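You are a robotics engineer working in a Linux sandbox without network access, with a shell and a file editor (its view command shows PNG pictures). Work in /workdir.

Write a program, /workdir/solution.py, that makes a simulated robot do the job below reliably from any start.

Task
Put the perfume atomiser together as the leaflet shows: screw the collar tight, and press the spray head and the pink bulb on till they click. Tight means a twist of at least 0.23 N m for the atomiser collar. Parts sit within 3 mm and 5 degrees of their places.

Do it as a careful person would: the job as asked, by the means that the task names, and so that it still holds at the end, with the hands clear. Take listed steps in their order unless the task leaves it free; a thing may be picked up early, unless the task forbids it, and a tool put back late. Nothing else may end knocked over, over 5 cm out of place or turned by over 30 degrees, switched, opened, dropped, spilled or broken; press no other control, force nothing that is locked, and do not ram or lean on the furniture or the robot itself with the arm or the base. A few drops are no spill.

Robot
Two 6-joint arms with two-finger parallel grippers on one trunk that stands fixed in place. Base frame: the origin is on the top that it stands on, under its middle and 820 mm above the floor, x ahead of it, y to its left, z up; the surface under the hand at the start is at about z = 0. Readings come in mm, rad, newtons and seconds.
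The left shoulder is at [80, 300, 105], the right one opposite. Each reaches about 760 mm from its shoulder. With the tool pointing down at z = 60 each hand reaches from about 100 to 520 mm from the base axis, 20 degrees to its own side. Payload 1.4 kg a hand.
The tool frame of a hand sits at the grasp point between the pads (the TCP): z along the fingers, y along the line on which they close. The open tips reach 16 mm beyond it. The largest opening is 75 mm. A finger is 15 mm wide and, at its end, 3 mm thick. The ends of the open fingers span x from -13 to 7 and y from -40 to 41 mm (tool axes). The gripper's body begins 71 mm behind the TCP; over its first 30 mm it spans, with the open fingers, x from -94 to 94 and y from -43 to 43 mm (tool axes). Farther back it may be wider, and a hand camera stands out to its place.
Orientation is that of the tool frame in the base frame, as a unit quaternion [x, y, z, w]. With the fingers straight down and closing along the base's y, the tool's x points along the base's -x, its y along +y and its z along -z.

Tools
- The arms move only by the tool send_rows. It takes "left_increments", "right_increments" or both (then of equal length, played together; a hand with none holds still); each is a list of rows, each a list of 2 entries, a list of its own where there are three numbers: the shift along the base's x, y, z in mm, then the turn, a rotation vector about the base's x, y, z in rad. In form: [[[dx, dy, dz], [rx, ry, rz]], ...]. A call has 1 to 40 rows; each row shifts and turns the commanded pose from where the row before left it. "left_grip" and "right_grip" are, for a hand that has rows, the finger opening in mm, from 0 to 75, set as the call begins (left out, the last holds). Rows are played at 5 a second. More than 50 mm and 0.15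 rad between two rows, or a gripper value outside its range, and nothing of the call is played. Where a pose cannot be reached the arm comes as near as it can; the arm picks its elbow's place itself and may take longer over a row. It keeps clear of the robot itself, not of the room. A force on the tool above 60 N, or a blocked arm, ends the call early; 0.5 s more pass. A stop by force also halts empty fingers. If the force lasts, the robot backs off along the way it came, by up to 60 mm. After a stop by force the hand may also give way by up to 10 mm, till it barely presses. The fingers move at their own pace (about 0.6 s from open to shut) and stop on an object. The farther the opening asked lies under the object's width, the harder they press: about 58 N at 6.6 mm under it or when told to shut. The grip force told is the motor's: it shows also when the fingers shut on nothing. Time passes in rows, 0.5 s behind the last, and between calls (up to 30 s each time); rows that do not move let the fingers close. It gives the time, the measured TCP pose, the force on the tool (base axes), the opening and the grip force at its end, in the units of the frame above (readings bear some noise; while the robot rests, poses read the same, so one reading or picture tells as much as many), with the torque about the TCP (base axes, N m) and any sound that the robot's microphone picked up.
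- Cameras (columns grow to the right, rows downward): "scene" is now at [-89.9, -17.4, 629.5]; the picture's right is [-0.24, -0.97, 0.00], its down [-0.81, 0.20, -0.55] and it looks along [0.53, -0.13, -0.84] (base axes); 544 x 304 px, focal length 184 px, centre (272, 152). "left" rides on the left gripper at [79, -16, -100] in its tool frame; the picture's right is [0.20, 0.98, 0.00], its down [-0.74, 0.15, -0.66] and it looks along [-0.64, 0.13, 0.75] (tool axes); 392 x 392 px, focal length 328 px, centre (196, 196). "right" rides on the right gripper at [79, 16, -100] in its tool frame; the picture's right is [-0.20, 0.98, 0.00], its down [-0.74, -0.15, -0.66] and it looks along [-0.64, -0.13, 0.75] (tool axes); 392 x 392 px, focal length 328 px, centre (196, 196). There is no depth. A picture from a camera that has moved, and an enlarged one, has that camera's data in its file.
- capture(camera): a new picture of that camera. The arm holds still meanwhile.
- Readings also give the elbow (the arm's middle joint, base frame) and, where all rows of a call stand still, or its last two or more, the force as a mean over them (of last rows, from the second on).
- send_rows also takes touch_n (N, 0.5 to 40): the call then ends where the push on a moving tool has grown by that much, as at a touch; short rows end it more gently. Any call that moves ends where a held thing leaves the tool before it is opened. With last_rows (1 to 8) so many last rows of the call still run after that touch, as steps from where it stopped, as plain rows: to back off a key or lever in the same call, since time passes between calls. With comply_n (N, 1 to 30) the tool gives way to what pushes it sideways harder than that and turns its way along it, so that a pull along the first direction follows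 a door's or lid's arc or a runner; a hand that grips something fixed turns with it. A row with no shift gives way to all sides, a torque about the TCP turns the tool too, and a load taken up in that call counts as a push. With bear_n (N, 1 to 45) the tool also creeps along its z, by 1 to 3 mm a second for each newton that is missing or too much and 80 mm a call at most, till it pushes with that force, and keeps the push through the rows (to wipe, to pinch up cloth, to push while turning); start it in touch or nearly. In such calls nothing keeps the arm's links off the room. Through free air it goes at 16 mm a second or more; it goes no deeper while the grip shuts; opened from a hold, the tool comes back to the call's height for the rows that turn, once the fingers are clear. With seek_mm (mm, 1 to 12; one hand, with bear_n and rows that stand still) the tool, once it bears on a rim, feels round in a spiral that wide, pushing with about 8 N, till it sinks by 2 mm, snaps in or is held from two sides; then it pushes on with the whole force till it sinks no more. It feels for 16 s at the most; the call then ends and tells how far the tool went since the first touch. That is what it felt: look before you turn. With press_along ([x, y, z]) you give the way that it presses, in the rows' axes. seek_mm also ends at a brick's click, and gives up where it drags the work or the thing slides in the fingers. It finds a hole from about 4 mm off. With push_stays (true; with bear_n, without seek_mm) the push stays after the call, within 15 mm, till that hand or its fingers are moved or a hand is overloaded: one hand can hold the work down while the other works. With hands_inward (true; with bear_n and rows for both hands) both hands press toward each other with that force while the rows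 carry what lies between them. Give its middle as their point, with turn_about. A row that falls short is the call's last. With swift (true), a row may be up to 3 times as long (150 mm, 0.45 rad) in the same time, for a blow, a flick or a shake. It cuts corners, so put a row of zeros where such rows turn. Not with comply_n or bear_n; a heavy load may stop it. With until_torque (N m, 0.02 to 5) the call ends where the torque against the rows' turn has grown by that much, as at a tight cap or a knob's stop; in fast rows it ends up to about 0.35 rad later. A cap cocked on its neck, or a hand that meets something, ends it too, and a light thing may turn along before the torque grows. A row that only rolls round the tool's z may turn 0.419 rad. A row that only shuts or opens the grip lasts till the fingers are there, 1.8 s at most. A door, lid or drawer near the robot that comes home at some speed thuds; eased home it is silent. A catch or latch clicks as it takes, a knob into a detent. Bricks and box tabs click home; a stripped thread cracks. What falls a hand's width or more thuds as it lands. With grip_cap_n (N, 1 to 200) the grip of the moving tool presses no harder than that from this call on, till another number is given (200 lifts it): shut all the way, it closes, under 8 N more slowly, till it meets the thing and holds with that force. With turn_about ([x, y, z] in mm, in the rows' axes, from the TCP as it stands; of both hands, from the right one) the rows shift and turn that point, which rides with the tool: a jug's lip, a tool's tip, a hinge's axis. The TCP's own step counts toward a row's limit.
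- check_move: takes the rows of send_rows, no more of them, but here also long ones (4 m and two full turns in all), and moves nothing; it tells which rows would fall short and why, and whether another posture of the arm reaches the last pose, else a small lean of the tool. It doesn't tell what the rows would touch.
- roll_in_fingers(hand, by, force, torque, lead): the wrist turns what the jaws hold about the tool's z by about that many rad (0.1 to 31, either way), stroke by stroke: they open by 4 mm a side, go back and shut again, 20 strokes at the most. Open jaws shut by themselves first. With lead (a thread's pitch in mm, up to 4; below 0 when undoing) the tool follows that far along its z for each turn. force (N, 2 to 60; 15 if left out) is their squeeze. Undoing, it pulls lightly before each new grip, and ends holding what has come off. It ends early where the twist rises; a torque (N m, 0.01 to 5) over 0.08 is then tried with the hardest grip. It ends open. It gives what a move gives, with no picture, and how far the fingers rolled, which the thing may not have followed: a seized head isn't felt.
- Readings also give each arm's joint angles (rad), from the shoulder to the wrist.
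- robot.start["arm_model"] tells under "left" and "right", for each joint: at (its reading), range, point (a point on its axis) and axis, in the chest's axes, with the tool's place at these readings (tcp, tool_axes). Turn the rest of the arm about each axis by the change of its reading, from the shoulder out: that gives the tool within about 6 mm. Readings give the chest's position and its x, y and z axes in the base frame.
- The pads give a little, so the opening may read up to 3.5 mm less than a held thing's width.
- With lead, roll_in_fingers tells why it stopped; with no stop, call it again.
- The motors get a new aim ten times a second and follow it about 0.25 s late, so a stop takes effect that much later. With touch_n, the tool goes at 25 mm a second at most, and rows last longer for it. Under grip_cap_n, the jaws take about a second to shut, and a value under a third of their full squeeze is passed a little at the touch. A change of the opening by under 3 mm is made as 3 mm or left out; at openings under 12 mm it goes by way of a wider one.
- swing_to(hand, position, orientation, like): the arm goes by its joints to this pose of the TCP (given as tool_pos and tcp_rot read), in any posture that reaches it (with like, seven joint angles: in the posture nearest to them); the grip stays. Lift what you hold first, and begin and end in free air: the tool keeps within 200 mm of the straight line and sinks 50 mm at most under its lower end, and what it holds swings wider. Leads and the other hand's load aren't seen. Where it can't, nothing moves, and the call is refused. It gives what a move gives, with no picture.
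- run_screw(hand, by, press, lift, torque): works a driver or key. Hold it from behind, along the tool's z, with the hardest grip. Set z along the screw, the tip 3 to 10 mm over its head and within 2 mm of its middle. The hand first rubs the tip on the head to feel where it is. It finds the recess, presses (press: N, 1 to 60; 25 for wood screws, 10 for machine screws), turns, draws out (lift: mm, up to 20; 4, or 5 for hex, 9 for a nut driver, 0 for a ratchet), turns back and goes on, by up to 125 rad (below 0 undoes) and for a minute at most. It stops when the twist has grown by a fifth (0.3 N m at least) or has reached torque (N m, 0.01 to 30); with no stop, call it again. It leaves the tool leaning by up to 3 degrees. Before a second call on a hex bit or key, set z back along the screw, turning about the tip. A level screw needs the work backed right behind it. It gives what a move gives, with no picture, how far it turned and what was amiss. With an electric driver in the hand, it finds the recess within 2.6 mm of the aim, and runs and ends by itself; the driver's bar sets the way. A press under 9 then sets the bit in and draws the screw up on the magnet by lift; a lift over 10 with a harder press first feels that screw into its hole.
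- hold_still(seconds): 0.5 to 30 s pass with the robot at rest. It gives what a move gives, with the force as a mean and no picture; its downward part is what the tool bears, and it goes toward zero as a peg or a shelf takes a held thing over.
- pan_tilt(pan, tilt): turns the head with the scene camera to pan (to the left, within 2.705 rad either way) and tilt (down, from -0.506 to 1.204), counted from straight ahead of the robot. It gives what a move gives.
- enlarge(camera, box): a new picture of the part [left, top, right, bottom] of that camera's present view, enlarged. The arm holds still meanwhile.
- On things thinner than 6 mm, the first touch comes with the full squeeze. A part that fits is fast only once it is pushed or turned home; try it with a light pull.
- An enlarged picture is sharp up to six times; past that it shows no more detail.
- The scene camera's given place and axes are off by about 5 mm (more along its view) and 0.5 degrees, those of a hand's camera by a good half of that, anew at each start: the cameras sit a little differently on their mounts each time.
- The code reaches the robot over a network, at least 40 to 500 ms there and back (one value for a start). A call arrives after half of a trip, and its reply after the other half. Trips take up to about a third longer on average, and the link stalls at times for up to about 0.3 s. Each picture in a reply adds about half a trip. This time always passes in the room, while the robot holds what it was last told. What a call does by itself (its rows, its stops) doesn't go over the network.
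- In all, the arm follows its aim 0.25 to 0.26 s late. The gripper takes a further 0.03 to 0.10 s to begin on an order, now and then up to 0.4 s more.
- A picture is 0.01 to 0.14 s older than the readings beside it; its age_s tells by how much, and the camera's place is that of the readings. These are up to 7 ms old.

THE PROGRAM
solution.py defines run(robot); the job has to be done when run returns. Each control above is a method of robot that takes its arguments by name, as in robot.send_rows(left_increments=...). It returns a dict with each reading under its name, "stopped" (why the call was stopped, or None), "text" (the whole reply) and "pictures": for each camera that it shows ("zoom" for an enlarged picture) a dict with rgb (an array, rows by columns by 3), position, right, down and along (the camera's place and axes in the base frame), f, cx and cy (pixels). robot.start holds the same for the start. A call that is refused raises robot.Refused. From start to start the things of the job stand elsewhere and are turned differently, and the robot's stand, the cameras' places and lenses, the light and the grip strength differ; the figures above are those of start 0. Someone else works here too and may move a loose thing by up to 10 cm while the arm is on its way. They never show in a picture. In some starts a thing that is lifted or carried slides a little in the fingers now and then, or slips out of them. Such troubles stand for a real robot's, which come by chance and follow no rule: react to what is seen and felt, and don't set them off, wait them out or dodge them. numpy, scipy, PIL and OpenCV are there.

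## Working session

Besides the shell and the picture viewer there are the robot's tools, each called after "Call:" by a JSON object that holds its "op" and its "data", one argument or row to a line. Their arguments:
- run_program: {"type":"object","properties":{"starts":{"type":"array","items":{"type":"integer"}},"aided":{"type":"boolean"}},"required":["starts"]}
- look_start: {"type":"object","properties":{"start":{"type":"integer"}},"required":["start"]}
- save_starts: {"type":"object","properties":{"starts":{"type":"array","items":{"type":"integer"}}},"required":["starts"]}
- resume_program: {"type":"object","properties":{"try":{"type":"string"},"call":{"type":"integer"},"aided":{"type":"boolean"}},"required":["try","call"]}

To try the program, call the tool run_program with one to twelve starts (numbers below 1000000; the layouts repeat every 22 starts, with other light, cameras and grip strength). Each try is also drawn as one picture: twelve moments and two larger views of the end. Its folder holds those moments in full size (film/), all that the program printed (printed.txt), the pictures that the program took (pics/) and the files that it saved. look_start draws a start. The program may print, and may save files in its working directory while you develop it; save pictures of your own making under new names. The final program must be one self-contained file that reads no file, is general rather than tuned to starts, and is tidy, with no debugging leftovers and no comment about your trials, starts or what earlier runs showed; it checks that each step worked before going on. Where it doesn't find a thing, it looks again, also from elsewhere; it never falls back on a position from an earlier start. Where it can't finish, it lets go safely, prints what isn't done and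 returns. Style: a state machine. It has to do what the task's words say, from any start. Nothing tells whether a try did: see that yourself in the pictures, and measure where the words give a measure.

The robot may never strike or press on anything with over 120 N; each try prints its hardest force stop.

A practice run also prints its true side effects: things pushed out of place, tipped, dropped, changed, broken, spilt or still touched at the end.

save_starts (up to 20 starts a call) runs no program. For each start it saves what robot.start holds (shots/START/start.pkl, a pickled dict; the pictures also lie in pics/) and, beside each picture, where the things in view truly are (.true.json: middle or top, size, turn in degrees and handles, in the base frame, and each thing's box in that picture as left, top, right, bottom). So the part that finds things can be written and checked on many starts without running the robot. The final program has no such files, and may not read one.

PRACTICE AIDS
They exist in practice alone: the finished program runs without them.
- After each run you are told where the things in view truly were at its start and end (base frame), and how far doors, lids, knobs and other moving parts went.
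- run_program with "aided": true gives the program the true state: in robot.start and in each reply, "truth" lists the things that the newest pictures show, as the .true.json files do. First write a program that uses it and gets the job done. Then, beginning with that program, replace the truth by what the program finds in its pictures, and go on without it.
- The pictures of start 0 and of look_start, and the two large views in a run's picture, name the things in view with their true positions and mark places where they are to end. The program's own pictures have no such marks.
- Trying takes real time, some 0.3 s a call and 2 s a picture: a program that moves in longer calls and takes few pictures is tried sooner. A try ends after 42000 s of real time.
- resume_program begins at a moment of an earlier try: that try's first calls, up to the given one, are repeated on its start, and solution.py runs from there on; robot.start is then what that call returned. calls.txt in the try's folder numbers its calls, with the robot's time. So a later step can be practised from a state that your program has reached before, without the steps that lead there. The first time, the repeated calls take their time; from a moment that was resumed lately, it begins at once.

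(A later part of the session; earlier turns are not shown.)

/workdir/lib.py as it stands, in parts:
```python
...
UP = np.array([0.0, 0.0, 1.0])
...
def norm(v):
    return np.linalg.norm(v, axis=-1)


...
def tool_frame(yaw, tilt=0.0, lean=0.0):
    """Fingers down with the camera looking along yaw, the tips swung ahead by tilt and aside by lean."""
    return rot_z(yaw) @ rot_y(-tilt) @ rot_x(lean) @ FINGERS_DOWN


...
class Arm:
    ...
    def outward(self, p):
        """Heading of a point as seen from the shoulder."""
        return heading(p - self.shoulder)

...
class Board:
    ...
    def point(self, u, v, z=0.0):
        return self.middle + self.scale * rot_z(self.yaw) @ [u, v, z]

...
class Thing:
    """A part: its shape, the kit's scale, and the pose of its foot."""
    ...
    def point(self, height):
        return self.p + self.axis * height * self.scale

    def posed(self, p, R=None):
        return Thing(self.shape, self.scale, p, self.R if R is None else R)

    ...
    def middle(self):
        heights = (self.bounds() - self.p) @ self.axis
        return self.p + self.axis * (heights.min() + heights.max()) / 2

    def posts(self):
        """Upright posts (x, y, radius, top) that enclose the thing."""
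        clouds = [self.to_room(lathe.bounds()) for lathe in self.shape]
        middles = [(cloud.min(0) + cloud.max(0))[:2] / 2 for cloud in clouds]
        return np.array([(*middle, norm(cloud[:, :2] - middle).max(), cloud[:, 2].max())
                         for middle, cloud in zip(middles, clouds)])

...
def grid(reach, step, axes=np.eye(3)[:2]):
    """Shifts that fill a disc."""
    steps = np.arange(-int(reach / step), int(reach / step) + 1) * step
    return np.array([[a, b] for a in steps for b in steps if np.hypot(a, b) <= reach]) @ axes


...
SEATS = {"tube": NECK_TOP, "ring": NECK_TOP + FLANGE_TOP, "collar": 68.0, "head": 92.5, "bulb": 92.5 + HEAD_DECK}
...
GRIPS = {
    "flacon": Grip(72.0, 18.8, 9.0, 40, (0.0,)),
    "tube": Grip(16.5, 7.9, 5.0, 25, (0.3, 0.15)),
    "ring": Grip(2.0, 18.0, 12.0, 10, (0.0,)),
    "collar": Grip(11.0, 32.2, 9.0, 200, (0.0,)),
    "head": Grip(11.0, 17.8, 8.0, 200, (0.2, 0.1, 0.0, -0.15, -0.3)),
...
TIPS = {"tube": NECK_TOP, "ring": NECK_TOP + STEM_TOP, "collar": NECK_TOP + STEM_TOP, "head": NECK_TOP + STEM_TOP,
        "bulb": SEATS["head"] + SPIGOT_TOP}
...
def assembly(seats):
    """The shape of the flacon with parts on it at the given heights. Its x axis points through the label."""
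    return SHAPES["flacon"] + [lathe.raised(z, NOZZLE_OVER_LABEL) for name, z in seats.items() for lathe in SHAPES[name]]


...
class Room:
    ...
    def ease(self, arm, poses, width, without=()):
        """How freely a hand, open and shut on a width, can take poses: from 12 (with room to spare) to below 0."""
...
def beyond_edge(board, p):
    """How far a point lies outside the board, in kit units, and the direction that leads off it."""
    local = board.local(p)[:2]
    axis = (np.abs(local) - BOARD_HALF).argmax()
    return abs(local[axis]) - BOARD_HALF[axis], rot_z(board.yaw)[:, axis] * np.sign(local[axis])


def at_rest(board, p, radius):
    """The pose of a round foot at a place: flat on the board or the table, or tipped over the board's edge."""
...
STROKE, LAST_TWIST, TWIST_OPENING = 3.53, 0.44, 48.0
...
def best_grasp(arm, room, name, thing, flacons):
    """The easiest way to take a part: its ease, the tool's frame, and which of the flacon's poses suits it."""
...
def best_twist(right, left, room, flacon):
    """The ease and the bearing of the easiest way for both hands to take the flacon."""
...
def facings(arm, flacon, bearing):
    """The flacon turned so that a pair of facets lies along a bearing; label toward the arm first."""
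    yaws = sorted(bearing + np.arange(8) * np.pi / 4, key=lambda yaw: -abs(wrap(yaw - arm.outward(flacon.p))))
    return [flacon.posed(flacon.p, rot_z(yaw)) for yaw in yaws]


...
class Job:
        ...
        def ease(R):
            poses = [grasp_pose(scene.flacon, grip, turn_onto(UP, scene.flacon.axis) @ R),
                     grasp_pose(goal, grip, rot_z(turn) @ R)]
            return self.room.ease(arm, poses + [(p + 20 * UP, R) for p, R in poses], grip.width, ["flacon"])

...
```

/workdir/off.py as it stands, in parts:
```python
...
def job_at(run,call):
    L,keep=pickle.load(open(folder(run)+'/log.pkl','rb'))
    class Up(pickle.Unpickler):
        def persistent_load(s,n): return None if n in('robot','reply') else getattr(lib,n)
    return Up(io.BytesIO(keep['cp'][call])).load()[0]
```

```bash
cd /workdir && cat src/j_scene.py
```

```text
# ------------------------------------------------------------------- scene

SEEN = 0.42
MARKS = {"head": 16.0, "ring": 3.0, "tube": 8.0}
SPINS = {"flacon": np.pi / 8, "head": 0.3}


class Scene:
    """What is known of the board and the parts, and the looking that keeps it up to date."""

    def __init__(self, arm, room):
        self.arm, self.room = arm, room
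        self.board = None
        self.things = {}
        self.seats = {}
        self.levels = {}
        self.handled = set()
        self.labelled = False
        self.searches = 0

    @property
    def flacon(self):
        return self.things["flacon"]

    def note(self, name, thing):
        self.things[name] = thing
        self.room.posts[name] = thing.posts()
        return thing

    def place(self, name, thing):
        """Notes a thing at a new place. The level that it stands on anchors all later looks at it."""
        self.levels[name] = thing.p[2]
        return self.note(name, thing)

    def forget(self, name):
        self.handled.add(name)
        self.things.pop(name, None)
        self.room.posts.pop(name, None)

    def note_seat(self, name, height):
        """Counts a part as being on the flacon at a height."""
        self.seats[name] = height
        self.note("flacon", self.flacon.shaped(assembly(self.seats)))

    def unseat(self, name, part=None):
        """Counts a part on the flacon as a loose thing again."""
        self.place(name, part or self.on_flacon(name))
        self.note("flacon", self.without(name))
        del self.seats[name]

    def note_board(self, board):
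        self.board = board
        for name, (place, stand) in STANDS.items():
            self.room.posts[name + " stand"] = Thing(stand, board.scale, board.point(*place)).posts()

    def on_stand(self, name):
        place, stand = STANDS[name]
        return Thing(SHAPES[name] + stand, self.board.scale, self.board.point(*place), rot_z(self.board.yaw))

    def on_flacon(self, name, height=None):
        foot = self.flacon.point(self.seats[name] if height is None else height)
        return Thing(SHAPES[name], self.board.scale, foot, self.flacon.R @ rot_z(NOZZLE_OVER_LABEL))

    def without(self, name):
        """The flacon with all that is on it but one part."""
        return self.flacon.shaped(assembly({part: z for part, z in self.seats.items() if part != name}))

    def keep_high(self):
        """Keeps the hand above all that may stand on the board while a thing's place is not known."""
        top = Thing(assembly(self.seats), self.board.scale, self.board.middle).posts()[:, 3].max()
        self.room.posts["unknown"] = np.array([[*self.board.middle[:2], 500, max(top, self.board.point(0, 0, 92)[2])]])

    def turn_to(self, points, turn, nearest=140, least_tilt=0.0):
        """Takes the camera to where it has points in view, from about that turn off the line from the shoulder."""
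        middle = (points.min(0) + points.max(0)) / 2
        for pose in viewpoints(self.arm, self.room, middle, self.arm.outward(middle) + turn, nearest, least_tilt):
            if self.arm.sees(points, pose):
                return travel(self.arm, self.room, *pose)
        raise Trouble("there is no place to look from")

    def look_at(self, points, turn):
        self.turn_to(points, turn)
        return self.arm.shoot_at(points, 1.3)

    def survey(self):
        """Finds the board, and calibrates the arm on its borders and on the parts on its stands."""
        arm, room, shots = self.arm, self.room, []
        TAG[0] = 'survey'  #D
        for count, q in enumerate(SURVEY, 1):
            travel(arm, room, *arm.pose_at(q))
            shots.append(arm.shoot())
            try:
                if count >= 3:
                    gain = mat_gain(shots)
                    board = rough_board(shots, gain)
                    break
            except Trouble:
                if count == len(SURVEY):
                    raise
        for q in border_postures(arm, board, free_postures(arm, room), 7):
            travel(arm, room, *arm.pose_at(q))
            shots.append(arm.shoot())
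        views = [(shot, mat_borders(shot, gain)) for shot in shots]
        self.board, misfit = calibrate(arm, board, views)
        say('cal1', self.board.middle, np.degrees(self.board.yaw), '%.3f' % self.board.scale, misfit, arm.offsets * 1e3, arm.mount_shift)  #D
        if misfit > 1.5:
            raise Trouble("the board's borders do not fit the pictures")
        room.board = self.board
        self.keep_high()
        marks = [mark for name in MARKS for turn in (-0.9, 0.9) for mark in self.mark(name, turn)]
        room.board, misfit = calibrate(arm, self.board, views, marks)
        self.note_board(room.board)
        say('cal2', self.board.middle, np.degrees(self.board.yaw), '%.3f' % self.board.scale, misfit, arm.offsets * 1e3, arm.mount_shift)  #D
        return shots

    def mark(self, name, turn):
        """Yields a calibration mark from a close picture of a part on its stand, if it is there."""
        TAG[0] = 'mark'  #D
        thing = self.on_stand(name)
        try:
            shot = self.look_at(thing.bounds(-15), turn)
        except Trouble:
            return
        fitted, share = refine(thing, thing.leeway(5.0), [shot], best_shift(thing, [shot], 6))
        say('   mark', name, share, fitted.p - thing.p)  #D
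        if share > 0.55:
            point = fitted.point(MARKS[name])
            yield (shot, np.add(STANDS[name][0], UP * MARKS[name]), shot.project(point),
                   norm(point - shot.place) / thing.scale)

    def calibrate_helper(self, arm):
        """Calibrates the other arm on the known board, and ties it to the flacon."""
        TAG[0] = 'left'  #D
        middle, shots = self.flacon.point(50), []
        for turn, tilt in ((-0.6, 0.15), (0.6, 0.3), (0.0, 0.0), (0.0, 0.65)):
            for pose in viewpoints(arm, self.room, middle, arm.outward(middle) + turn, 220, tilt):
                travel(arm, self.room, *pose)
                shots.append(arm.shoot())
                break
        gain = mat_gain(shots)
        misfit = calibrate(arm, self.board, [(shot, mat_borders(shot, gain)) for shot in shots], known="board")[1]
        found, share = match(self.flacon, shots, 25, rise=6.0)
        say('left cal', misfit, arm.offsets * 1e3, arm.shoulder, found.p - self.flacon.p, share)  #D
        if misfit > 2.0 or share < SEEN:
            raise Missing("flacon")
        arm.shoulder = arm.shoulder + self.flacon.p - found.p

    def overview(self):
        """New pictures of the whole work place, from other sides each time, and the board's place from them."""
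        TAG[0] = 'overview'  #D
        self.searches += 1
        shots = []
        for i, (u, v) in enumerate(((-170, -70), (-170, 70), (0, 70), (0, -70), (170, -70), (170, 70))):
            point = self.board.point(u, v, 20)
            bearing = self.arm.outward(point) + 1.1 * (-1) ** (i + self.searches)
            for pose in viewpoints(self.arm, self.room, point, bearing, 280):
                travel(self.arm, self.room, *pose)
                shots.append(self.arm.shoot())
                break
        gain = mat_gain(shots)
        board, misfit = calibrate(self.arm, self.board, [(shot, mat_borders(shot, gain)) for shot in shots], known="arm")
        say('board again', board.middle - self.board.middle, board.yaw - self.board.yaw, misfit)  #D
        if misfit < 2.0:
            self.note_board(board)
        return shots

    def candidates(self, name, shots, guess):
        """Where a thing may be: at the guess, then as the given pictures show, then as new ones show."""
        if guess:
            foot = guess.p if name == "tube" else at_rest(self.board, guess.p, 1)[0]
            yield guess.posed(foot, turn_onto(guess.axis, UP) @ guess.R)
        shape = assembly(self.seats) if name == "flacon" else SHAPES[name]
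        for attempt in range(3):
            shots = shots or self.overview()
            if name in STANDS:
                yield self.on_stand(name)
            rests = RESTS[name] if attempt or name in self.handled else RESTS[name][:1]
            places = [place for rest in rests for place in likely_places(shape, self.board, rest, shots)]
            yield from [thing for _, thing in sorted(places, key=lambda place: -place[0])[:4]]
            shots = None

    def inspect(self, name, thing):
        """Fits a thing to close pictures from two sides. Returns it, or None if it is not there."""
        TAG[0] = 'inspect ' + name  #D
        shots = [self.look_at(thing.bounds(-25), turn) for turn in (0.8, -0.8)]
        trials = [thing.swung(thing.middle, UP * turn) for turn in np.linspace(-0.4, 0.4, 17)]
        found = best_pose(trials, shots, grid(8, 0.5), 0.5)
        found = refine(found, found.leeway([4, 4, 1], 0.1, about=found.middle), shots, found)[0]
        if angle_between(found.axis, UP) < 0.07:
            upright = found.posed(found.p, turn_onto(found.axis, UP) @ found.R)
            found = match(upright, shots, 4, spin=SPINS.get(name, 0.0) / 4)[0]
        twins = [found, found.swung(found.middle, np.pi * found.R[:, 0])] if name == "collar" else [found]
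        shares = [own_share(name, twin, shots) for twin in twins]
        say('inspect', name, found.p, found.p - thing.p, found.axis, *shares); tell(name)  #D
        if max(shares) < (SEEN if name == "flacon" else 0.53):
            return None
        return twins[-1] if shares[-1] > shares[0] + 0.03 * found.axis[2] else found

    def find(self, name, shots=None, guess=None):
        """Searches the work place for a thing."""
        self.keep_high()
        self.labelled = self.labelled and name != "flacon"
        for thing in self.candidates(name, shots, guess):
            found = self.inspect(name, thing)
            if found:
                del self.room.posts["unknown"]
                return self.place(name, found)
        raise Trouble("the %s was not found" % name)

    def confirm(self, name, reach=9.0, rise=0.5, lowest=-15.0, loose=None):
        """Fits a thing to one picture from where the hand is, but for a loose part on it. Returns the picture."""
        TAG[0] = 'see ' + name  #D
        thing = self.things[name]
        shot = self.arm.shoot_at(np.vstack([thing.bounds(lowest) + shift for shift in grid(reach / 2, reach / 2)]), 1.1)
        others = [self.arm.load] if self.arm.held else []
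        if loose:
            thing, others = self.without(loose), [self.on_flacon(loose)]
        thing = thing.posed(np.r_[thing.p[:2], self.levels[name]])
        found, share = match(thing, [shot], reach, rise, spin=SPINS.get(name, 0.0) * (lowest < 0), others=others)
        if name == "flacon" and lowest < 0:
            found.R, facets = self.see_facets(found, shot, others)
            share = (share + facets) / 2
        if name in STANDS:
            share = own_share(name, found, [shot])
        say('see', name, found.p, found.p - thing.p, 'yaw %.1f' % np.degrees(heading(found.R[:, 0])), share)  #D
        if share < SEEN:
            raise Missing(name)
        self.note(name, self.things[name].posed(found.p, found.R))
        return shot

    def confirm_top(self, reach, rise):
        return self.confirm("flacon", reach, rise, 66.0 if "collar" in self.seats else 46.0)

    def see_facets(self, flacon, shot, others):
        """How the flacon is turned, from its body alone and its label if that shows, and the share of edges seen."""
        body, share = match(flacon.section(0, BODY_TOP), [shot], 3.0, 0.5, spin=0.3,
                            others=others + [flacon.section(BODY_TOP)])
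        scores = label_scores(body, shot)
        facet = np.round(heading(self.flacon.R[:, 0] @ body.R) / (np.pi / 4))
        if scores.max() > 5.5:
            facet, self.labelled = scores.argmax(), True
            say('LABEL', scores.max()); tell('flacon')  #D
        return body.R @ rot_z(facet * np.pi / 4), share

    def see_tip(self, name, shot):
        """Where a picture shows the tip that the mouth of the held part has to pass."""
        if name not in BEARERS:
            return self.flacon.point(TIPS[name])
        bearer = BEARERS[name]
        height, others = TIPS[name] - SEATS[bearer], [self.without(bearer), self.arm.load]
        part = best_shift(self.on_flacon(bearer), [shot], 2.0, 0.25, others)
        leeway = part.leeway([0.6, 0.6, 0.1], [0.02, 0.02, 0.05], about=part.point(height - 8))
        return refine(part, leeway, [shot], part, others)[0].point(height)

    def see_seat(self, name, shots, highest):
        """Looks for a part along the flacon's axis. Returns it with its height there."""
        part, others = self.on_flacon(name, SEATS[name]), [self.without(name)]
        shifts = np.array([shift + UP * z for z in np.arange(-3, highest, 0.4) for shift in grid(0.5, 0.5)])
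        part = part.posed(part.p + shifts[shift_scores(part, shots, shifts, 0.4, others).argmax()] * UP)
        part, share = refine(part, part.leeway([0.15, 0.15, 2], [0.002, 0.002, 0.05]), shots, part, others)
        height = (part.p - self.flacon.p)[2] / part.scale
        share = max(share, match(part, shots, 2.0, tilt=0.02, others=others)[1])
        say('seat', name, height - SEATS[name], share, 'yaw %.1f' % np.degrees(heading(self.flacon.R.T @ -part.R[:, 1])))  #D
        if share < 0.35:
            raise Missing(name)
        return part, height

    def fit_held(self, name, slid):
        """Fits the held part to a picture: about as it was taken, or as if it had slid and swung in the fingers."""
        TAG[0] = 'held ' + name  #D
        thing, R = self.arm.in_room(self.arm.taken), self.arm.pose[1]
        axes, pivot = turn_onto(-R[:, 2], thing.axis) @ R, thing.point(GRIPS[name].height)
        shots = [self.arm.shoot_at(np.vstack([thing.bounds(), thing.bounds() - 12 * slid * UP]), 1.35 + 0.3 * slid)]
        leans = (-0.06, -0.03, 0, 0.03, 0.06) if name == "bulb" else (0,)
        swings = np.arange(-0.7, 0.71, 0.05) if slid else (-0.04, 0, 0.04)
        shifts = grid(4, 0.4, axes.T[:2])
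        if slid:
            shifts = np.array([axes[:, 1] * y - UP * z for y in np.arange(-2, 2.1, 0.5) for z in np.arange(-6, 16, 0.5)])
        start = best_pose([thing.swung(pivot, axes @ [a, b, 0]) for a in leans for b in swings], shots, shifts, 0.5)
        thing = start if slid else thing
        turns = [0.01 + leans[-1] / 2, 0.016 if name in PUSHES and not slid else 0.03, 0.03]
        leeway = thing.leeway([1.5, 0.7, 1.5], turns, axes, thing.point(GRIPS[name].height))
        found, share = refine(thing, leeway, shots, start)
        return aim_nozzle(found, shots[0], 0.6 if slid else 0.3) if name == "head" else found, share

    def see_held(self, name):
        """Measures how the held part sits in the fingers."""
        arm = self.arm
        was = arm.taken  #D
        found, share = self.fit_held(name, False)
        arm.hold(found, anew=False)
        if share < 0.7:
            slid, better = self.fit_held(name, True)
            say('slid?', share, better, slid.p - found.p, slid.axis - found.axis)  #D
            if better > share + 0.1:
                share = better
                arm.hold(slid)
        say('held', name, arm.held.p, arm.held.p - was.p, 'axis', arm.held.axis[:2] * 100, (arm.held.axis - was.axis)[:2] * 100, share)  #D
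        if share < 0.3:
            raise Trouble("the %s does not sit right in the fingers" % name)

    def see_miss(self, name):
        """The step from the held part's mouth to the tip that it rests on. Their touch tells the distance."""
        shot = self.confirm_top(5.0, 3.0)
        KEEP['shots'][shot.call]['tag'] = 'dip'  #D
        mouth = self.arm.load.point(MOUTHS[name])
        frame = rot_z(heading(mouth - shot.place))
        along, aside, _ = (shot.on_level(shot.project(self.see_tip(name, shot)), mouth[2]) - mouth) @ frame
        say('   miss', along, aside)  #D
        step = np.array([along, 0.6 * aside, 0])
        return frame @ unit(step) * np.clip(norm(step), 1.0, 4.0)
```

```bash
cd /workdir && cat src/f_kit.py src/g_room.py; cat off.py ov.py show.py sm sy
```

```text
# --------------------------------------------------------------------- kit

BODY_TOP, NECK_TOP, FLANGE_TOP, STEM_TOP, TUBE_END = 61.8, 78.8, 2.0, 26.0, -58.5
RING_TOP, COLLAR_TOP, HEAD_DECK, SPIGOT_TOP, BULB_MIDDLE = 4.0, 19.1, 20.1, 31.1, 32.3
SHAPES = {
    "flacon": [Lathe([(9.4, BODY_TOP, 1), (9.4, NECK_TOP, 1)], holes=[(6.1, NECK_TOP)]),
               Lathe([(29.55, 9, 1), (29.55, 46.4, 1)], holes=[(25.95, 47.1)], sides=8),
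               Lathe([(25.5, 47.3, 0), (20, 55, 0), (9, 61, 0)], flanks=False)],
    "tube": [Lathe([(8.95, 0, 1), (8.95, FLANGE_TOP, 1), (3.97, FLANGE_TOP + 0.01, 0), (3.97, 23, 0),
                    (2.9, STEM_TOP, 1)]),
             Lathe([(1.2, TUBE_END, 1), (2.0, -56, 0), (2.0, -18.01, 0), (2.6, -18, 0), (5.45, -14, 0), (5.45, 0, 0)])],
    "ring": [Lathe([(9.0, 0, 1), (9.0, RING_TOP, 1)], holes=[(4.5, RING_TOP)])],
    "collar": [Lathe([(16.1, 0, 1), (16.1, COLLAR_TOP, 1)], holes=[(9.8, 0), (4.7, COLLAR_TOP)])],
    "head": [Lathe([(8.9, 0, 1), (8.9, 19.3, 1), (8.2, HEAD_DECK, 1), (4.0, HEAD_DECK + 0.01, 1), (4.0, 29, 0),
                    (2.9, SPIGOT_TOP, 1)]),
             Lathe([(2.5, 7, 0), (2.5, 16.7, 0), (1.3, 22.2, 1)], (0, 0, 16.3), rot_x(np.pi / 2 - 0.02))],
    "bulb": [Lathe([(8.05, 0, 1), (8.05, 12, 0)]),
             Lathe([(19.2 * np.cos(t), BULB_MIDDLE + 22.3 * np.sin(t), 0) for t in np.linspace(-1.2, 1.43, 16)],
                   holes=[(2.45, 54.5)])],
}
PEG = [Lathe([(6.6, -10, 1), (6.6, 0, 0)]), Lathe([(3.85, 0, 0), (3.85, 6.4, 0), (2.8, 9, 1)])]
STANDS = {
    "tube": ((-84.8, 25.2, 62.5), [Lathe([(10.95, -62.5, 1), (10.95, 0, 1)])]),
    "ring": ((-85.0, -30.0, 10.0), PEG),
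    "head": ((80.75, -31.4, 10.0), PEG),
    "bulb": ((148.5, -4.5, 10.0), PEG),
}
SEATS = {"tube": NECK_TOP, "ring": NECK_TOP + FLANGE_TOP, "collar": 68.0, "head": 92.5, "bulb": 92.5 + HEAD_DECK}
NOZZLE_OVER_LABEL = np.pi / 2
THREAD, LEAD = 7.0, 2.0 / (2 * np.pi)

# How a thing is gripped: height and width there, how far down the fingers, squeeze, and tilts of the tool to choose from.
Grip = namedtuple("Grip", "height width reach force tilts")
GRIPS = {
    "flacon": Grip(72.0, 18.8, 9.0, 40, (0.0,)),
    "tube": Grip(16.5, 7.9, 5.0, 25, (0.3, 0.15)),
    "ring": Grip(2.0, 18.0, 12.0, 10, (0.0,)),
    "collar": Grip(11.0, 32.2, 9.0, 200, (0.0,)),
    "head": Grip(11.0, 17.8, 8.0, 200, (0.2, 0.1, 0.0, -0.15, -0.3)),
    "bulb": Grip(BULB_MIDDLE, 38.0, 5.0, 200, (0.3, 0.15)),
}

# How far over their seats the parts that slide on are let down to.
RELEASES = {"tube": 2.0, "ring": 6.0, "collar": THREAD}

# How the fingertips bear on the parts that click home.
PUSHES = {"head": Grip(HEAD_DECK + 6, 0.0, 12.0, 200, ()), "bulb": Grip(BULB_MIDDLE, 30.0, 31.0, 200, ())}

# The height of a part's mouth, that of the tip on the flacon which the mouth has to pass, and the part with that tip.
MOUTHS = {"tube": TUBE_END, "ring": 0.0, "collar": 17.0, "head": 0.0, "bulb": 0.0}
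TIPS = {"tube": NECK_TOP, "ring": NECK_TOP + STEM_TOP, "collar": NECK_TOP + STEM_TOP, "head": NECK_TOP + STEM_TOP,
        "bulb": SEATS["head"] + SPIGOT_TOP}
BEARERS = {"ring": "tube", "collar": "tube", "head": "tube", "bulb": "head"}


def assembly(seats):
    """The shape of the flacon with parts on it at the given heights. Its x axis points through the label."""
    return SHAPES["flacon"] + [lathe.raised(z, NOZZLE_OVER_LABEL) for name, z in seats.items() for lathe in SHAPES[name]]


# ------------------------------------------------------------ room and paths

FINGERTIPS, PLAY = 16.0, 22.0
FINGER_BALLS = np.array([
    (x, thick / 2, z, thick / 2)
    for z, back, front, thick in ((14.5, -4, 3, 3), (8, -7, 3, 4.5), (0, -11, 3, 6), (-12, -19, 2, 9),
                                  (-24, -28, 1, 13), (-36, -38, 0, 17), (-48, -50, -2, 21), (-60, -72, -3, 24))
    for x in np.linspace(back, front, int((front - back) / max(0.7 * thick, 5)) + 2)])
BODY_BALLS = np.array(
    [(x, y, -80, 12) for x in np.linspace(-83, -1, 6) for y in np.linspace(-33, 33, 5)]
    + [(-44, 0, -110, 34), (-44, 0, -135, 34), (-44, 0, -166, 46), (-44, 0, -230, 60), (88, 18, -110, 17)]
    + [(x, 3 + x / 6, -120 + x / 9, 7) for x in range(-10, 75, 10)])


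def hand_balls(arm, p, R, opening):
    """Centres and radii of balls that fill the gripper, its camera and what it holds."""
    finger = FINGER_BALLS + [0, opening / 2, 0, 0]
    balls = np.vstack([finger, finger * [1, -1, 1, 1], BODY_BALLS * [1, np.sign(arm.camera_place[1]), 1, 1]])
    if arm.held:
        balls = np.vstack([balls, np.pad(arm.held.bounds(), ((0, 0), (0, 1)))])
    return p + balls[:, :3] @ R.T, balls[:, 3]


class Room:
    """What a hand has to keep clear of: upright posts on the board, the clutter round it, and the robot."""

    # Beyond so far to the left of, to the right of, or behind the board's middle, things may stand so high.
    CLUTTER = ((360, 228, 108, 45), (360, 410, 132, 115), (560, 410, 1000, 175), (560, 560, 1000, 280))
    ROBOT = np.array([(*SHOULDERS["right"][:2], 88, 260), (*SHOULDERS["left"][:2], 88, 260), (0, 0, 80, 700)])

    def __init__(self, arms):
        self.arms = arms
        self.board = None
        self.posts = {"robot": self.ROBOT}

    def gaps(self, points, without=()):
        """Distance of each point to the nearest post or to the clutter."""
        gap = points[:, 2] - 120
        if self.board:
            u, v, _ = self.board.local(points).T * self.board.scale
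            gap = np.min([np.maximum(points[:, 2] - top, np.min([left + u, right - u, behind - v], 0))
                          for left, right, behind, top in self.CLUTTER], 0)
        posts = [posts for name, posts in self.posts.items() if name not in without]
        if posts:
            posts = np.vstack(posts)
            beside, above = cdist(points[:, :2], posts[:, :2]) - posts[:, 2], points[:, 2:] - posts[:, 3]
            gap = np.minimum(gap, np.maximum(beside, above).min(1))
        return gap

    def clearance(self, arm, p, R, opening, without=()):
        """How near a hand at this pose, with what it holds, comes to anything but what is named."""
        centres, radii = hand_balls(arm, p, R, opening)
        gaps = self.gaps(centres, without)
        if self.board:
            tips = ((centres - p) @ R[:, 2] > -5) | (radii == 0)
            gaps = np.minimum(gaps, centres[:, 2] - self.board.middle[2] + 22 * tips)
        for other in self.arms:
            if other is not arm and "hands" not in without and norm(other.pose[0] - p) < 400:
                there, sizes = hand_balls(other, *other.pose, other.opening)
                gaps = np.minimum(gaps, (cdist(centres, there) - sizes).min(1) - 15)
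        return (gaps - radii).min()

    def ease(self, arm, poses, width, without=()):
        """How freely a hand, open and shut on a width, can take poses: from 12 (with room to spare) to below 0."""
        ease = min(12.0, *[120 * (joint_margin(arm.joints_for(*pose)) - 0.035) for pose in poses])
        for opening in (min(75.0, width + PLAY), width - 3):
            if ease >= 0:
                ease = min(ease, *[self.clearance(arm, *pose, opening, without) for pose in poses])
        return ease


def travel(arm, room, p, R):
    """Goes up, across above everything, and down to a pose."""
    p0, R0 = arm.aimed_pose
    goal = arm.joints_for(p, R)
    if joint_margin(goal) < 0:
        raise Trouble("a pose is out of reach")

    def column(q, foot, frame, level):
        heights = np.linspace(foot[2], level, max(0, int(np.ceil((level - foot[2]) / 20))) + 1)[1:]
        return [q] + [arm.joints_near(np.r_[foot[:2], z], frame) for z in heights]

    tallest = max([posts[:, 3].max() for name, posts in room.posts.items() if name != "robot"], default=0)
    for level in np.arange(tallest + 28, 350, 10.0):
        rise, sink = column(arm.aim, p0, R0, level), column(goal, p, R, level)[::-1]
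        if np.isnan(rise + sink).any():
            break
        across = arm.arc(rise[-1], sink[0], 0.5)
        if all(room.clearance(arm, *arm.pose_at(q), arm.opening, ["robot"]) > 9 for q in across):
            stops = rise + sink
            return arm.run([q for a, b in zip(stops, stops[1:]) for q in arm.arc(a, b)])
    raise Trouble("no free way for the hand")


def viewpoints(arm, room, target, bearing, nearest=140, least_tilt=0.0):
    """Free poses of the TCP from which the camera sees a point, the nearest and best turned first."""
    place, axes = arm.camera_in_tool()
    poses = []
    for turn in (0, 0.25, -0.25, 0.5, -0.5, 0.9, -0.9, 1.4, -1.4, 2.0, -2.0):
        for tilt in least_tilt + np.array([0.0, 0.15, 0.3, 0.45]):
            R = rot(-rot_z(arm.outward(target))[:, 1] * tilt) @ tool_frame(bearing + turn)
            for distance in range(nearest, nearest + 180, 20):
                for row in (0.0, -0.17, -0.33):
                    p = target - R @ (place + distance * axes @ [0, np.sin(row), np.cos(row)])
                    poses.append((distance + 110 * abs(turn) + 30 * tilt + 40 * row, p, R))
    for _, p, R in sorted(poses, key=lambda pose: pose[0]):
        if joint_margin(arm.joints_for(p, R)) > 0.04 and room.clearance(arm, p, R, arm.opening) > 10:
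            yield p, R
import pickle,numpy as np,lib,glob
from lib import *
np.set_printoptions(precision=2, suppress=True, linewidth=170)
class Fake:
    def __init__(s,start): s.start=start
def folder(run):
    return sorted(glob.glob('runs/%s*'%run))[-1] if not glob.glob('runs/%s'%run) else 'runs/%s'%run
def load(run):
    run=folder(run); L,keep=pickle.load(open(run+'/log.pkl','rb'))
    start=L[0][2]
    if 'right' not in start['pictures'] or 'left' not in start['pictures']:
        for r in sorted(glob.glob('runs/*_start'+run.split('start')[1])):
            try: start=pickle.load(open(r+'/log.pkl','rb'))[0][0][2]; start['pictures']['left']; start['pictures']['right']; break
            except Exception: continue
    arms={n:Arm(Fake(start),n) for n in SHOULDERS}; shots=[]; truth={}
    for t in start.get('truth',[]) or []: truth[t['name']]=t
    for i,e in enumerate(L):
        r=e[2]
        if 'right_tool_pos' in r:
            for a in arms.values(): a.read(r)
        if e[0] in('capture','enlarge') and e[1].get('camera') in arms:
            info=keep.get('shots',{}).get(i); arm=arms[e[1]['camera']]
            if info:
                arm.side=info['side']; arm.read(arm.reply); arm.offsets,arm.mount_shift,arm.mount_turn=info['cal']; arm.shoulder=info.get('shoulder',arm.shoulder)
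            s=Shot(arm,r['pictures'][arm.name if e[0]=='capture' else 'zoom']); s.call=i; s.tag=info['tag'] if info else ''; s.arm=arm; s.kind=e[0]; s.truth={t['name']:t for t in r.get('truth',[]) or []}; shots.append(s)
        for t in r.get('truth',[]) or []: truth[t['name']]=t
    return arms['right'],shots,truth,L,keep
import io
def job_at(run,call):
    L,keep=pickle.load(open(folder(run)+'/log.pkl','rb'))
    class Up(pickle.Unpickler):
        def persistent_load(s,n): return None if n in('robot','reply') else getattr(lib,n)
    return Up(io.BytesIO(keep['cp'][call])).load()[0]
from off import *
from mont import mont
def draw(s,things,size=600,others=()):
    im=np.clip(s.rgb,0,255).astype(np.uint8)[...,::-1].copy(); k=size/im.shape[0]; im=cv2.resize(im,(size,size),interpolation=cv2.INTER_CUBIC)
    for t,c in zip(things,((0,255,0),(255,255,0),(255,0,255),(0,255,255))*5):
        for u in s.project(t.edges(s,others)[0]): cv2.circle(im,tuple((u*k*8).astype(int).tolist()),8,c,-1,cv2.LINE_AA,3)
    return cv2.rotate(im,cv2.ROTATE_180)
def held_from_log(run,call,name,scale,s):
    import re
    for l in open(folder(run)+'/say.txt'):
        if l.startswith('[%d] held'%call):
            v=[np.array(x.split(),float) for x in re.findall(r'\[([^\]]*)\]',l)[1:]]
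            ax=np.r_[v[2]/100,-np.sqrt(1-(v[2]**2).sum()/1e4)]
            return Thing(SHAPES[name],scale,s.from_tool(v[0]),turn_onto(UP,s.tool@ax))
def flacon_from_log(run,call,keep):
    import re
    job=job_at(run,max(k for k in keep['cp'] if k<call))
    for l in open(folder(run)+'/say.txt'):
        if l.startswith('[%d] see flacon'%call):
            p=np.array(re.findall(r'\[([^\]]*)\]',l)[1].split(),float); w=l.split()
            return job.scene.flacon.posed(p,rot_z(np.radians(float(w[-2]))))
from off import *
from mont import mont
import sys,os
def bgr(s): return np.clip(s.rgb,0,255).astype(np.uint8)[...,::-1].copy()
if __name__=='__main__':
    # show.py cols scale RUN:sel ...   sel = comma list of tags, call numbers or a-b ranges
    ims=[];labs=[]
    for a in sys.argv[3:]:
        run,sel=a.split(':'); arm,shots,truth,L,keep=load(run)
        def ok(s,t):
            if t[0].isdigit():
                r=[int(x) for x in t.split('-')]; return r[0]<=s.call<=r[-1]
            return s.tag.startswith(t)
        for s in shots:
            if any(ok(s,t) for t in sel.split(',')):
                ims.append(cv2.resize(cv2.rotate(bgr(s),cv2.ROTATE_180),(392,392),interpolation=cv2.INTER_AREA)); labs.append('%s %d %s'%(run[-2:],s.call,s.tag))
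    if os.path.exists('v/a.png'): os.remove('v/a.png')
    mont(ims,'v/a.png',int(sys.argv[1]),float(sys.argv[2]),labs)
#!/usr/bin/env python3
"""sm RUN: compact summary of each start of a run"""
import sys,glob,re
for d in sorted(glob.glob('runs/%s*'%sys.argv[1])):
    out=[];last=None
    for l in open(d+'/say.txt'):
        m=re.match(r'\[(\d+)\] +(.*)',l)
        if not m: continue
        c,t=m.groups(); w=t.split(); o=None
        if w[0]=='ENTRY': o='E%s%.0f'%(w[1][0],float(w[-1]))
        elif w[0]=='seat': o='s%.1f'%float(w[2])+('(%s)'%w[3] if float(w[3])<0.55 else '')
        elif w[0]=='TROUBLE': o='\n  [%s]!%s:%s'%(c,w[1],re.search(r'\([\'"](.*?)[\'"]\)',t).group(1)[:70])
        elif w[0]=='EVENT': o='<%s>'%' '.join(x for x in w[1:] if x!='None')[:50]
        elif w[0]=='carry': o='[%s]carry%s'%(c,w[w.index('turn')+1])
        elif w[0]=='STATE' and w[1] in('stand_up','push_home','twist','finish'): o='[%s]%s'%(c,w[1])
        elif w[0]=='TWIST':
            if out[-1].startswith('T'): out.pop()
            o='T%s/%s'%(w[1],w[2])
        elif w[0]=='board': o='overview'
        elif w[0]=='held' and float(w[-1])<0.5: o='held(%s)'%w[-1]
        elif w[0]=='see' and float(w[-1])<0.47: o='see(%s)'%w[-1]
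        if o: out.append(o)
    print(d[5:],' '.join(out)[:int(sys.argv[2]) if len(sys.argv)>2 else 900])
#!/bin/bash
d=${1:-$(ls -d runs/* | tail -1)}; [ -d "$d" ] || d=runs/$d
grep -v settle $d/say.txt | sed 's/truth //; s/atomiser //; s/cut glass //; s/  */ /g; s/\.0\([],]\)/\1/g; s/\.00 / /g; s/ {}$//' | cut -c1-${W:-220}
```

```bash
cd /workdir && cat > t.py <<'E'
from off import *
import time
for run in ('046_start243','046_start252'):
    job=job_at(run,40); scene=job.scene; arm=job.right; left=job.left
    flacon,board=scene.flacon,scene.board
    print(run,'flacon',flacon.p,flacon.axis,'collar',scene.things['collar'].p,scene.things['collar'].axis,'board',board.middle,board.yaw,board.scale, 'radius',arm.radius(flacon.p))
    spots=[]
    for p in flacon.p + grid(280, 14):
        out, radius = beyond_edge(board, p)[0], arm.radius(p)
        if (out < -32 or out > 45) and 258 < radius < 360:
            way = np.linspace(flacon.p, p, 30) * [1, 1, 0] + UP * board.middle[2]
            gaps = scene.room.gaps(way, ["flacon"]) - 33 * board.scale
            if gaps.min() >= min(8.0, gaps[0] - 0.5) and gaps[-1] > 14:
                spots.append((norm(p - flacon.p) + 150 * (out > 0) + max(0, radius - 330), at_rest(board, p, 26)[0]))
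    spots = [p for _, p in sorted(spots, key=lambda spot: spot[0])]
    print(len(spots), {k:v[:,3].max() for k,v in scene.room.posts.items()})
    room = copy.copy(scene.room)
    room.posts = {name: posts for name, posts in room.posts.items() if name != "flacon"}
    turned = facings(arm, flacon.posed((spots + [flacon.p])[0]), 0.0)
    unh={name: best_grasp(arm, room, name, scene.things[name], turned)[0] for name in SEATS if name in scene.things}
    print(unh)
E
python3 t.py; W=170 ./sy 046_start243 | head -40
```

```text
046_start243 flacon [286.41 -44.61  -2.16] [ 0. -0.  1.] collar [ 393.38 -245.56   -2.68] [ 0. -0.  1.] board [ 325.26 -204.35   -2.04] -1.5664004098280113 1.0035934922487981 radius 341.30324364802846
35 {'robot': np.float64(700.0), 'tube stand': np.float64(60.68504320923695), 'ring stand': np.float64(17.028726296414234), 'head stand': np.float64(17.028726296414234), 'bulb stand': np.float64(17.028726296414234), 'tube': np.float64(86.77847400770571), 'ring': np.float64(17.028726296414234), 'head': np.float64(39.20814247511268), 'bulb': np.float64(62.571128268636784), 'collar': np.float64(16.494035163962458), 'flacon': np.float64(76.93381746230365)}
{'tube': 12.0, 'ring': 12.0, 'collar': np.float64(0.9419393077694878), 'head': np.float64(11.97810088666241), 'bulb': 12.0}
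046_start252 flacon [352.08  20.02   6.66] [ 0. -0.  1.] collar [ 352.94 -123.88    5.98] [ 0. -0.  1.] board [ 326.45 -152.2     6.57] -1.3998479341632708 0.9447539895388559 radius 433.26615299616975
29 {'robot': np.float64(700.0), 'tube stand': np.float64(65.61787148920786), 'ring stand': np.float64(24.521072944267623), 'head stand': np.float64(24.521072944267623), 'bulb stand': np.float64(24.521072944267623), 'tube': np.float64(90.18147521721811), 'ring': np.float64(24.521072944267623), 'head': np.float64(45.40013611307634), 'bulb': np.float64(67.39337760621632), 'collar': np.float64(24.028457569857338), 'flacon': np.float64(81.13262610009403)}
{'tube': 12.0, 'ring': 12.0, 'collar': 12.0, 'head': np.float64(9.997801900635135), 'bulb': 12.0}
[0] STATE survey ['tube'] call 0 t 0 real 0 cpu 1
[20] cal1 [ 325.32 -204.23 -4.38] -89.86 1.002 0.48 [ -0.01 10.67 -5.62 -78.68 -46.37 -49.25] [-1.1 -2.04 3.3 ]
[22] mark head 0.93 [-1.99 0.3 1.47]
[24] mark head 0.96 [-1.13 -0.76 0.52]
[26] mark ring 0.99 [-1.65 -0.3 0.61]
[28] mark ring 0.97 [-0.76 -1.09 0.8 ]
[30] mark tube 0.98 [-1.3 -0.16 0.19]
[32] mark tube 0.98 [-0.53 -0.4 0.11]
[32] cal2 [ 325.26 -204.35 -2.04] -89.75 1.004 0.40 [ -0. 12.85 -16.53 -70.64 -45.59 -49.9 ] [-0.66 -1.21 3.37]
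[32] candidate [ 393.69 -246.2 7.54] [0. 0. 1.] 0.75
[32] candidate [ 320.47 -485.38 -0.48] [0. 0. 1.] 0.30
[32] candidate [ 523.18 -480.47 -0.48] [0. 0. 1.] 0.25
[36] inspect collar [ 393.38 -245.56 -2.68] [-0.3 0.64 -0.64] [ 0. -0. 1.] 0.99 0.75
[36] collar [374, -251] y-177 t0 z[0, 19];
[36] candidate [286.42 -45.95 42.02] [0. 0. 1.] 0.48
[36] candidate [519.21 -34.89 33.99] [0. 0. 1.] 0.16
[36] candidate [266.44 -66.11 42.02] [0. 0. 1.] 0.15
[40] inspect flacon [286.41 -44.61 -2.16] [-0.01 1.34 -0.12] [ 0. -0. 1.] 0.88
[40] flacon [269, -51] y-136 t0 z[0, 79];
[40] STATE make_room ['tube'] call 40 t 127 real 168 cpu 27
[40] TROUBLE make_room ['tube'] Trouble('there is no place to work on the flacon') Traceback (most recent call last):
 File "solution.py", line 2161, in real_run
 state = getattr(job, state)()
 File "solution.py", line 1911, in make_room
 goal = best_work_pose(scene, self.left)
 File "solution.py", line 1684, in best_work_pose
 raise Trouble("there is no place to work on the flacon")
<run_path>.Trouble: there is no place to work on the flacon

[41] STATE make_room ['tube'] call 41 t 130 real 171 cpu 27
[41] TROUBLE make_room ['tube'] Trouble('there is no place to work on the flacon') Traceback (most recent call last):
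 File "solution.py", line 2161, in real_run
 state = getattr(job, state)()
 File "solution.py", line 1911, in make_room
 goal = best_work_pose(scene, self.left)
 File "solution.py", line 1684, in best_work_pose
 raise Trouble("there is no place to work on the flacon")
<run_path>.Trouble: there is no place to work on the flacon

[42] STATE make_room ['tube'] call 42 t 132 real 173 cpu 28
```

```bash
cd /workdir && cat >> t.py <<'E'
    for p in spots[:8]:
        right, room = scene.arm, copy.copy(scene.room)
        fl = Thing(assembly({"tube": SEATS["tube"], "collar": SEATS["collar"]}), scene.board.scale, p)
        room.posts = {**room.posts, "flacon": np.vstack([fl.posts(), [*p[:2], 22, fl.point(TIPS["bulb"])[2]]])}
        strokes = [(fl.point(z), tool_frame(right.outward(p) + turn)) for z, turn in ((134, STROKE / 2), (102, 0.0), (102, -STROKE / 2))]
        e1=room.ease(right, strokes, GRIPS["collar"].width, ["flacon", "tube", "hands"])
        e2,b=best_twist(right,left,room,fl)
        ch=facings(right,fl,b)
        print(p,'%.1f %.1f'%(e1,e2),{n:round(best_grasp(right,room,n,scene.things[n],ch)[0],1) for n in unh})
E
python3 t.py
```

```text
046_start243 flacon [286.41 -44.61  -2.16] [ 0. -0.  1.] collar [ 393.38 -245.56   -2.68] [ 0. -0.  1.] board [ 325.26 -204.35   -2.04] -1.5664004098280113 1.0035934922487981 radius 341.30324364802846
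35 {'robot': np.float64(700.0), 'tube stand': np.float64(60.68504320923695), 'ring stand': np.float64(17.028726296414234), 'head stand': np.float64(17.028726296414234), 'bulb stand': np.float64(17.028726296414234), 'tube': np.float64(86.77847400770571), 'ring': np.float64(17.028726296414234), 'head': np.float64(39.20814247511268), 'bulb': np.float64(62.571128268636784), 'collar': np.float64(16.494035163962458), 'flacon': np.float64(76.93381746230365)}
{'tube': 12.0, 'ring': 12.0, 'collar': np.float64(0.9419393077694878), 'head': np.float64(11.97810088666241), 'bulb': 12.0}
[286.41 -58.61  -2.04] 7.6 11.8 {'tube': 12.0, 'ring': np.float64(-2.0), 'collar': np.float64(0.9), 'head': np.float64(12.0), 'bulb': 12.0}
[272.41 -58.61  -2.04] 8.4 11.8 {'tube': 12.0, 'ring': np.float64(-1.4), 'collar': np.float64(0.9), 'head': np.float64(12.0), 'bulb': 12.0}
[300.41 -58.61  -2.04] 6.6 11.8 {'tube': 12.0, 'ring': np.float64(-1.7), 'collar': np.float64(0.9), 'head': np.float64(12.0), 'bulb': 12.0}
[314.41 -58.61  -2.04] 5.3 10.5 {'tube': np.float64(11.0), 'ring': np.float64(0.2), 'collar': np.float64(0.9), 'head': np.float64(12.0), 'bulb': 12.0}
[174.41 -44.61 -10.07] -4.0 -5.4 {'tube': 12.0, 'ring': 12.0, 'collar': np.float64(0.9), 'head': np.float64(12.0), 'bulb': 12.0}
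[174.41 -58.61 -10.07] 0.2 -7.6 {'tube': 12.0, 'ring': 12.0, 'collar': np.float64(0.9), 'head': np.float64(12.0), 'bulb': 12.0}
[174.41 -30.61 -10.07] -6.9 -0.8 {'tube': 12.0, 'ring': 12.0, 'collar': np.float64(0.9), 'head': np.float64(12.0), 'bulb': 12.0}
[174.41 -16.61 -10.07] -8.5 0.6 {'tube': 12.0, 'ring': 12.0, 'collar': np.float64(0.9), 'head': np.float64(12.0), 'bulb': 12.0}
046_start252 flacon [352.08  20.02   6.66] [ 0. -0.  1.] collar [ 352.94 -123.88    5.98] [ 0. -0.  1.] board [ 326.45 -152.2     6.57] -1.3998479341632708 0.9447539895388559 radius 433.26615299616975
29 {'robot': np.float64(700.0), 'tube stand': np.float64(65.61787148920786), 'ring stand': np.float64(24.521072944267623), 'head stand': np.float64(24.521072944267623), 'bulb stand': np.float64(24.521072944267623), 'tube': np.float64(90.18147521721811), 'ring': np.float64(24.521072944267623), 'head': np.float64(45.40013611307634), 'bulb': np.float64(67.39337760621632), 'collar': np.float64(24.028457569857338), 'flacon': np.float64(81.13262610009403)}
{'tube': 12.0, 'ring': 12.0, 'collar': 12.0, 'head': np.float64(9.997801900635135), 'bulb': 12.0}
[282.08 -21.98   6.57] 12.0 11.8 {'tube': 12.0, 'ring': np.float64(-1.1), 'collar': 12.0, 'head': np.float64(10.0), 'bulb': 12.0}
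[268.08 -21.98   6.57] 12.0 11.8 {'tube': 12.0, 'ring': np.float64(-1.1), 'collar': 12.0, 'head': np.float64(10.0), 'bulb': 12.0}
[254.08 -21.98   6.57] 12.0 11.8 {'tube': 12.0, 'ring': np.float64(-1.4), 'collar': 12.0, 'head': np.float64(10.0), 'bulb': 12.0}
[170.08 -35.98  -0.99] -10.2 -4.1 {'tube': 12.0, 'ring': np.float64(7.3), 'collar': 12.0, 'head': np.float64(10.0), 'bulb': 12.0}
[170.08 -49.98  -0.99] -6.6 -8.5 {'tube': 12.0, 'ring': np.float64(7.3), 'collar': 12.0, 'head': np.float64(10.0), 'bulb': 12.0}
[156.08   6.02  -0.99] -27.1 -8.4 {'tube': 12.0, 'ring': 12.0, 'collar': 12.0, 'head': np.float64(10.0), 'bulb': 12.0}
[156.08  -7.98  -0.99] -27.6 -10.1 {'tube': 12.0, 'ring': 12.0, 'collar': 12.0, 'head': np.float64(10.0), 'bulb': 12.0}
[156.08  20.02  -0.99] -25.1 -6.4 {'tube': 12.0, 'ring': 12.0, 'collar': 12.0, 'head': np.float64(10.0), 'bulb': 12.0}
```

```bash
cd /workdir && ls old; for d in old/src_*; do echo $d; grep -A24 "^def work_pose" $d/k_1plan.py | diff - <(grep -A24 "^def work_pose" src/k_1plan.py); grep -n "unhindered = " $d/k_1plan.py; grep -n '"ring": Grip' $d/f_kit.py; done; ls runs | grep -E "start(1|23|45|67|89|111|133|221|243|10|32|54|230|252)$"
```

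```text
dev1.py
dev2.py
dev3.py
dev4.py
dev5.py
dev6.py
dev7.py
dev8.py
devlib.py
src_046
src_ctx3
old/src_046
169:    unhindered = {name: best_grasp(arm, room, name, scene.things[name], turned)[0] for name in SEATS if name in scene.things}
39:    "ring": Grip(2.0, 18.0, 12.0, 10, (0.0,)),
old/src_ctx3
0a1,25
> def work_pose(scene, left, p, need, unhindered):
>     """The flacon at a place, turned for the last steps; None if the work left is not that easy there."""
>     right, room = scene.arm, copy.copy(scene.room)
>     flacon = Thing(assembly({"tube": SEATS["tube"], "collar": SEATS["collar"]}), scene.board.scale, p)
>     room.posts = {**room.posts, "flacon": np.vstack([flacon.posts(), [*p[:2], 22, flacon.point(TIPS["bulb"])[2]]])}
>     strokes = [(flacon.point(z), tool_frame(right.outward(p) + turn))
>                for z, turn in ((134, STROKE / 2), (102, 0.0), (102, -STROKE / 2))]
>     if room.ease(right, strokes, GRIPS["collar"].width, ["flacon", "tube", "hands"]) < need:
>         return None
>     ease, bearing = best_twist(right, left, room, flacon)
>     if ease < need:
>         return None
>     choices = facings(right, flacon, bearing)
>     for name, best in unhindered.items():
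>         ease, _, chosen = best_grasp(right, room, name, scene.things[name], choices)
>         if best > 0 and ease < min(need, best - 1):
>             return None
>         choices = [chosen] if name == "head" else choices
>     return choices[0]
> 
> 
> def best_work_pose(scene, left):
>     """Where the flacon should stand: where it is if that will do, else near by with a free straight way there."""
>     flacon, board, arm = scene.flacon, scene.board, scene.arm
>     out = beyond_edge(board, flacon.p)[0]
002_start1
004_start10
005_start10
006_start1
007_start1
008_start1
009_start1
011_start1
012_start1
013_start1
014_start1
015_start1
016_start1
017_start1
018_start1
019_start1
020_start1
021_start1
022_start1
023_start1
024_start1
025_start1
026_start1
027_start1
028_start1
029_start1
030_start1
031_start1
032_start1
036_start10
037_start111
046_start243
046_start252grep: old/src_ctx3/k_1plan.py: No such file or directory
grep: old/src_ctx3/k_1plan.py: No such file or directory
```

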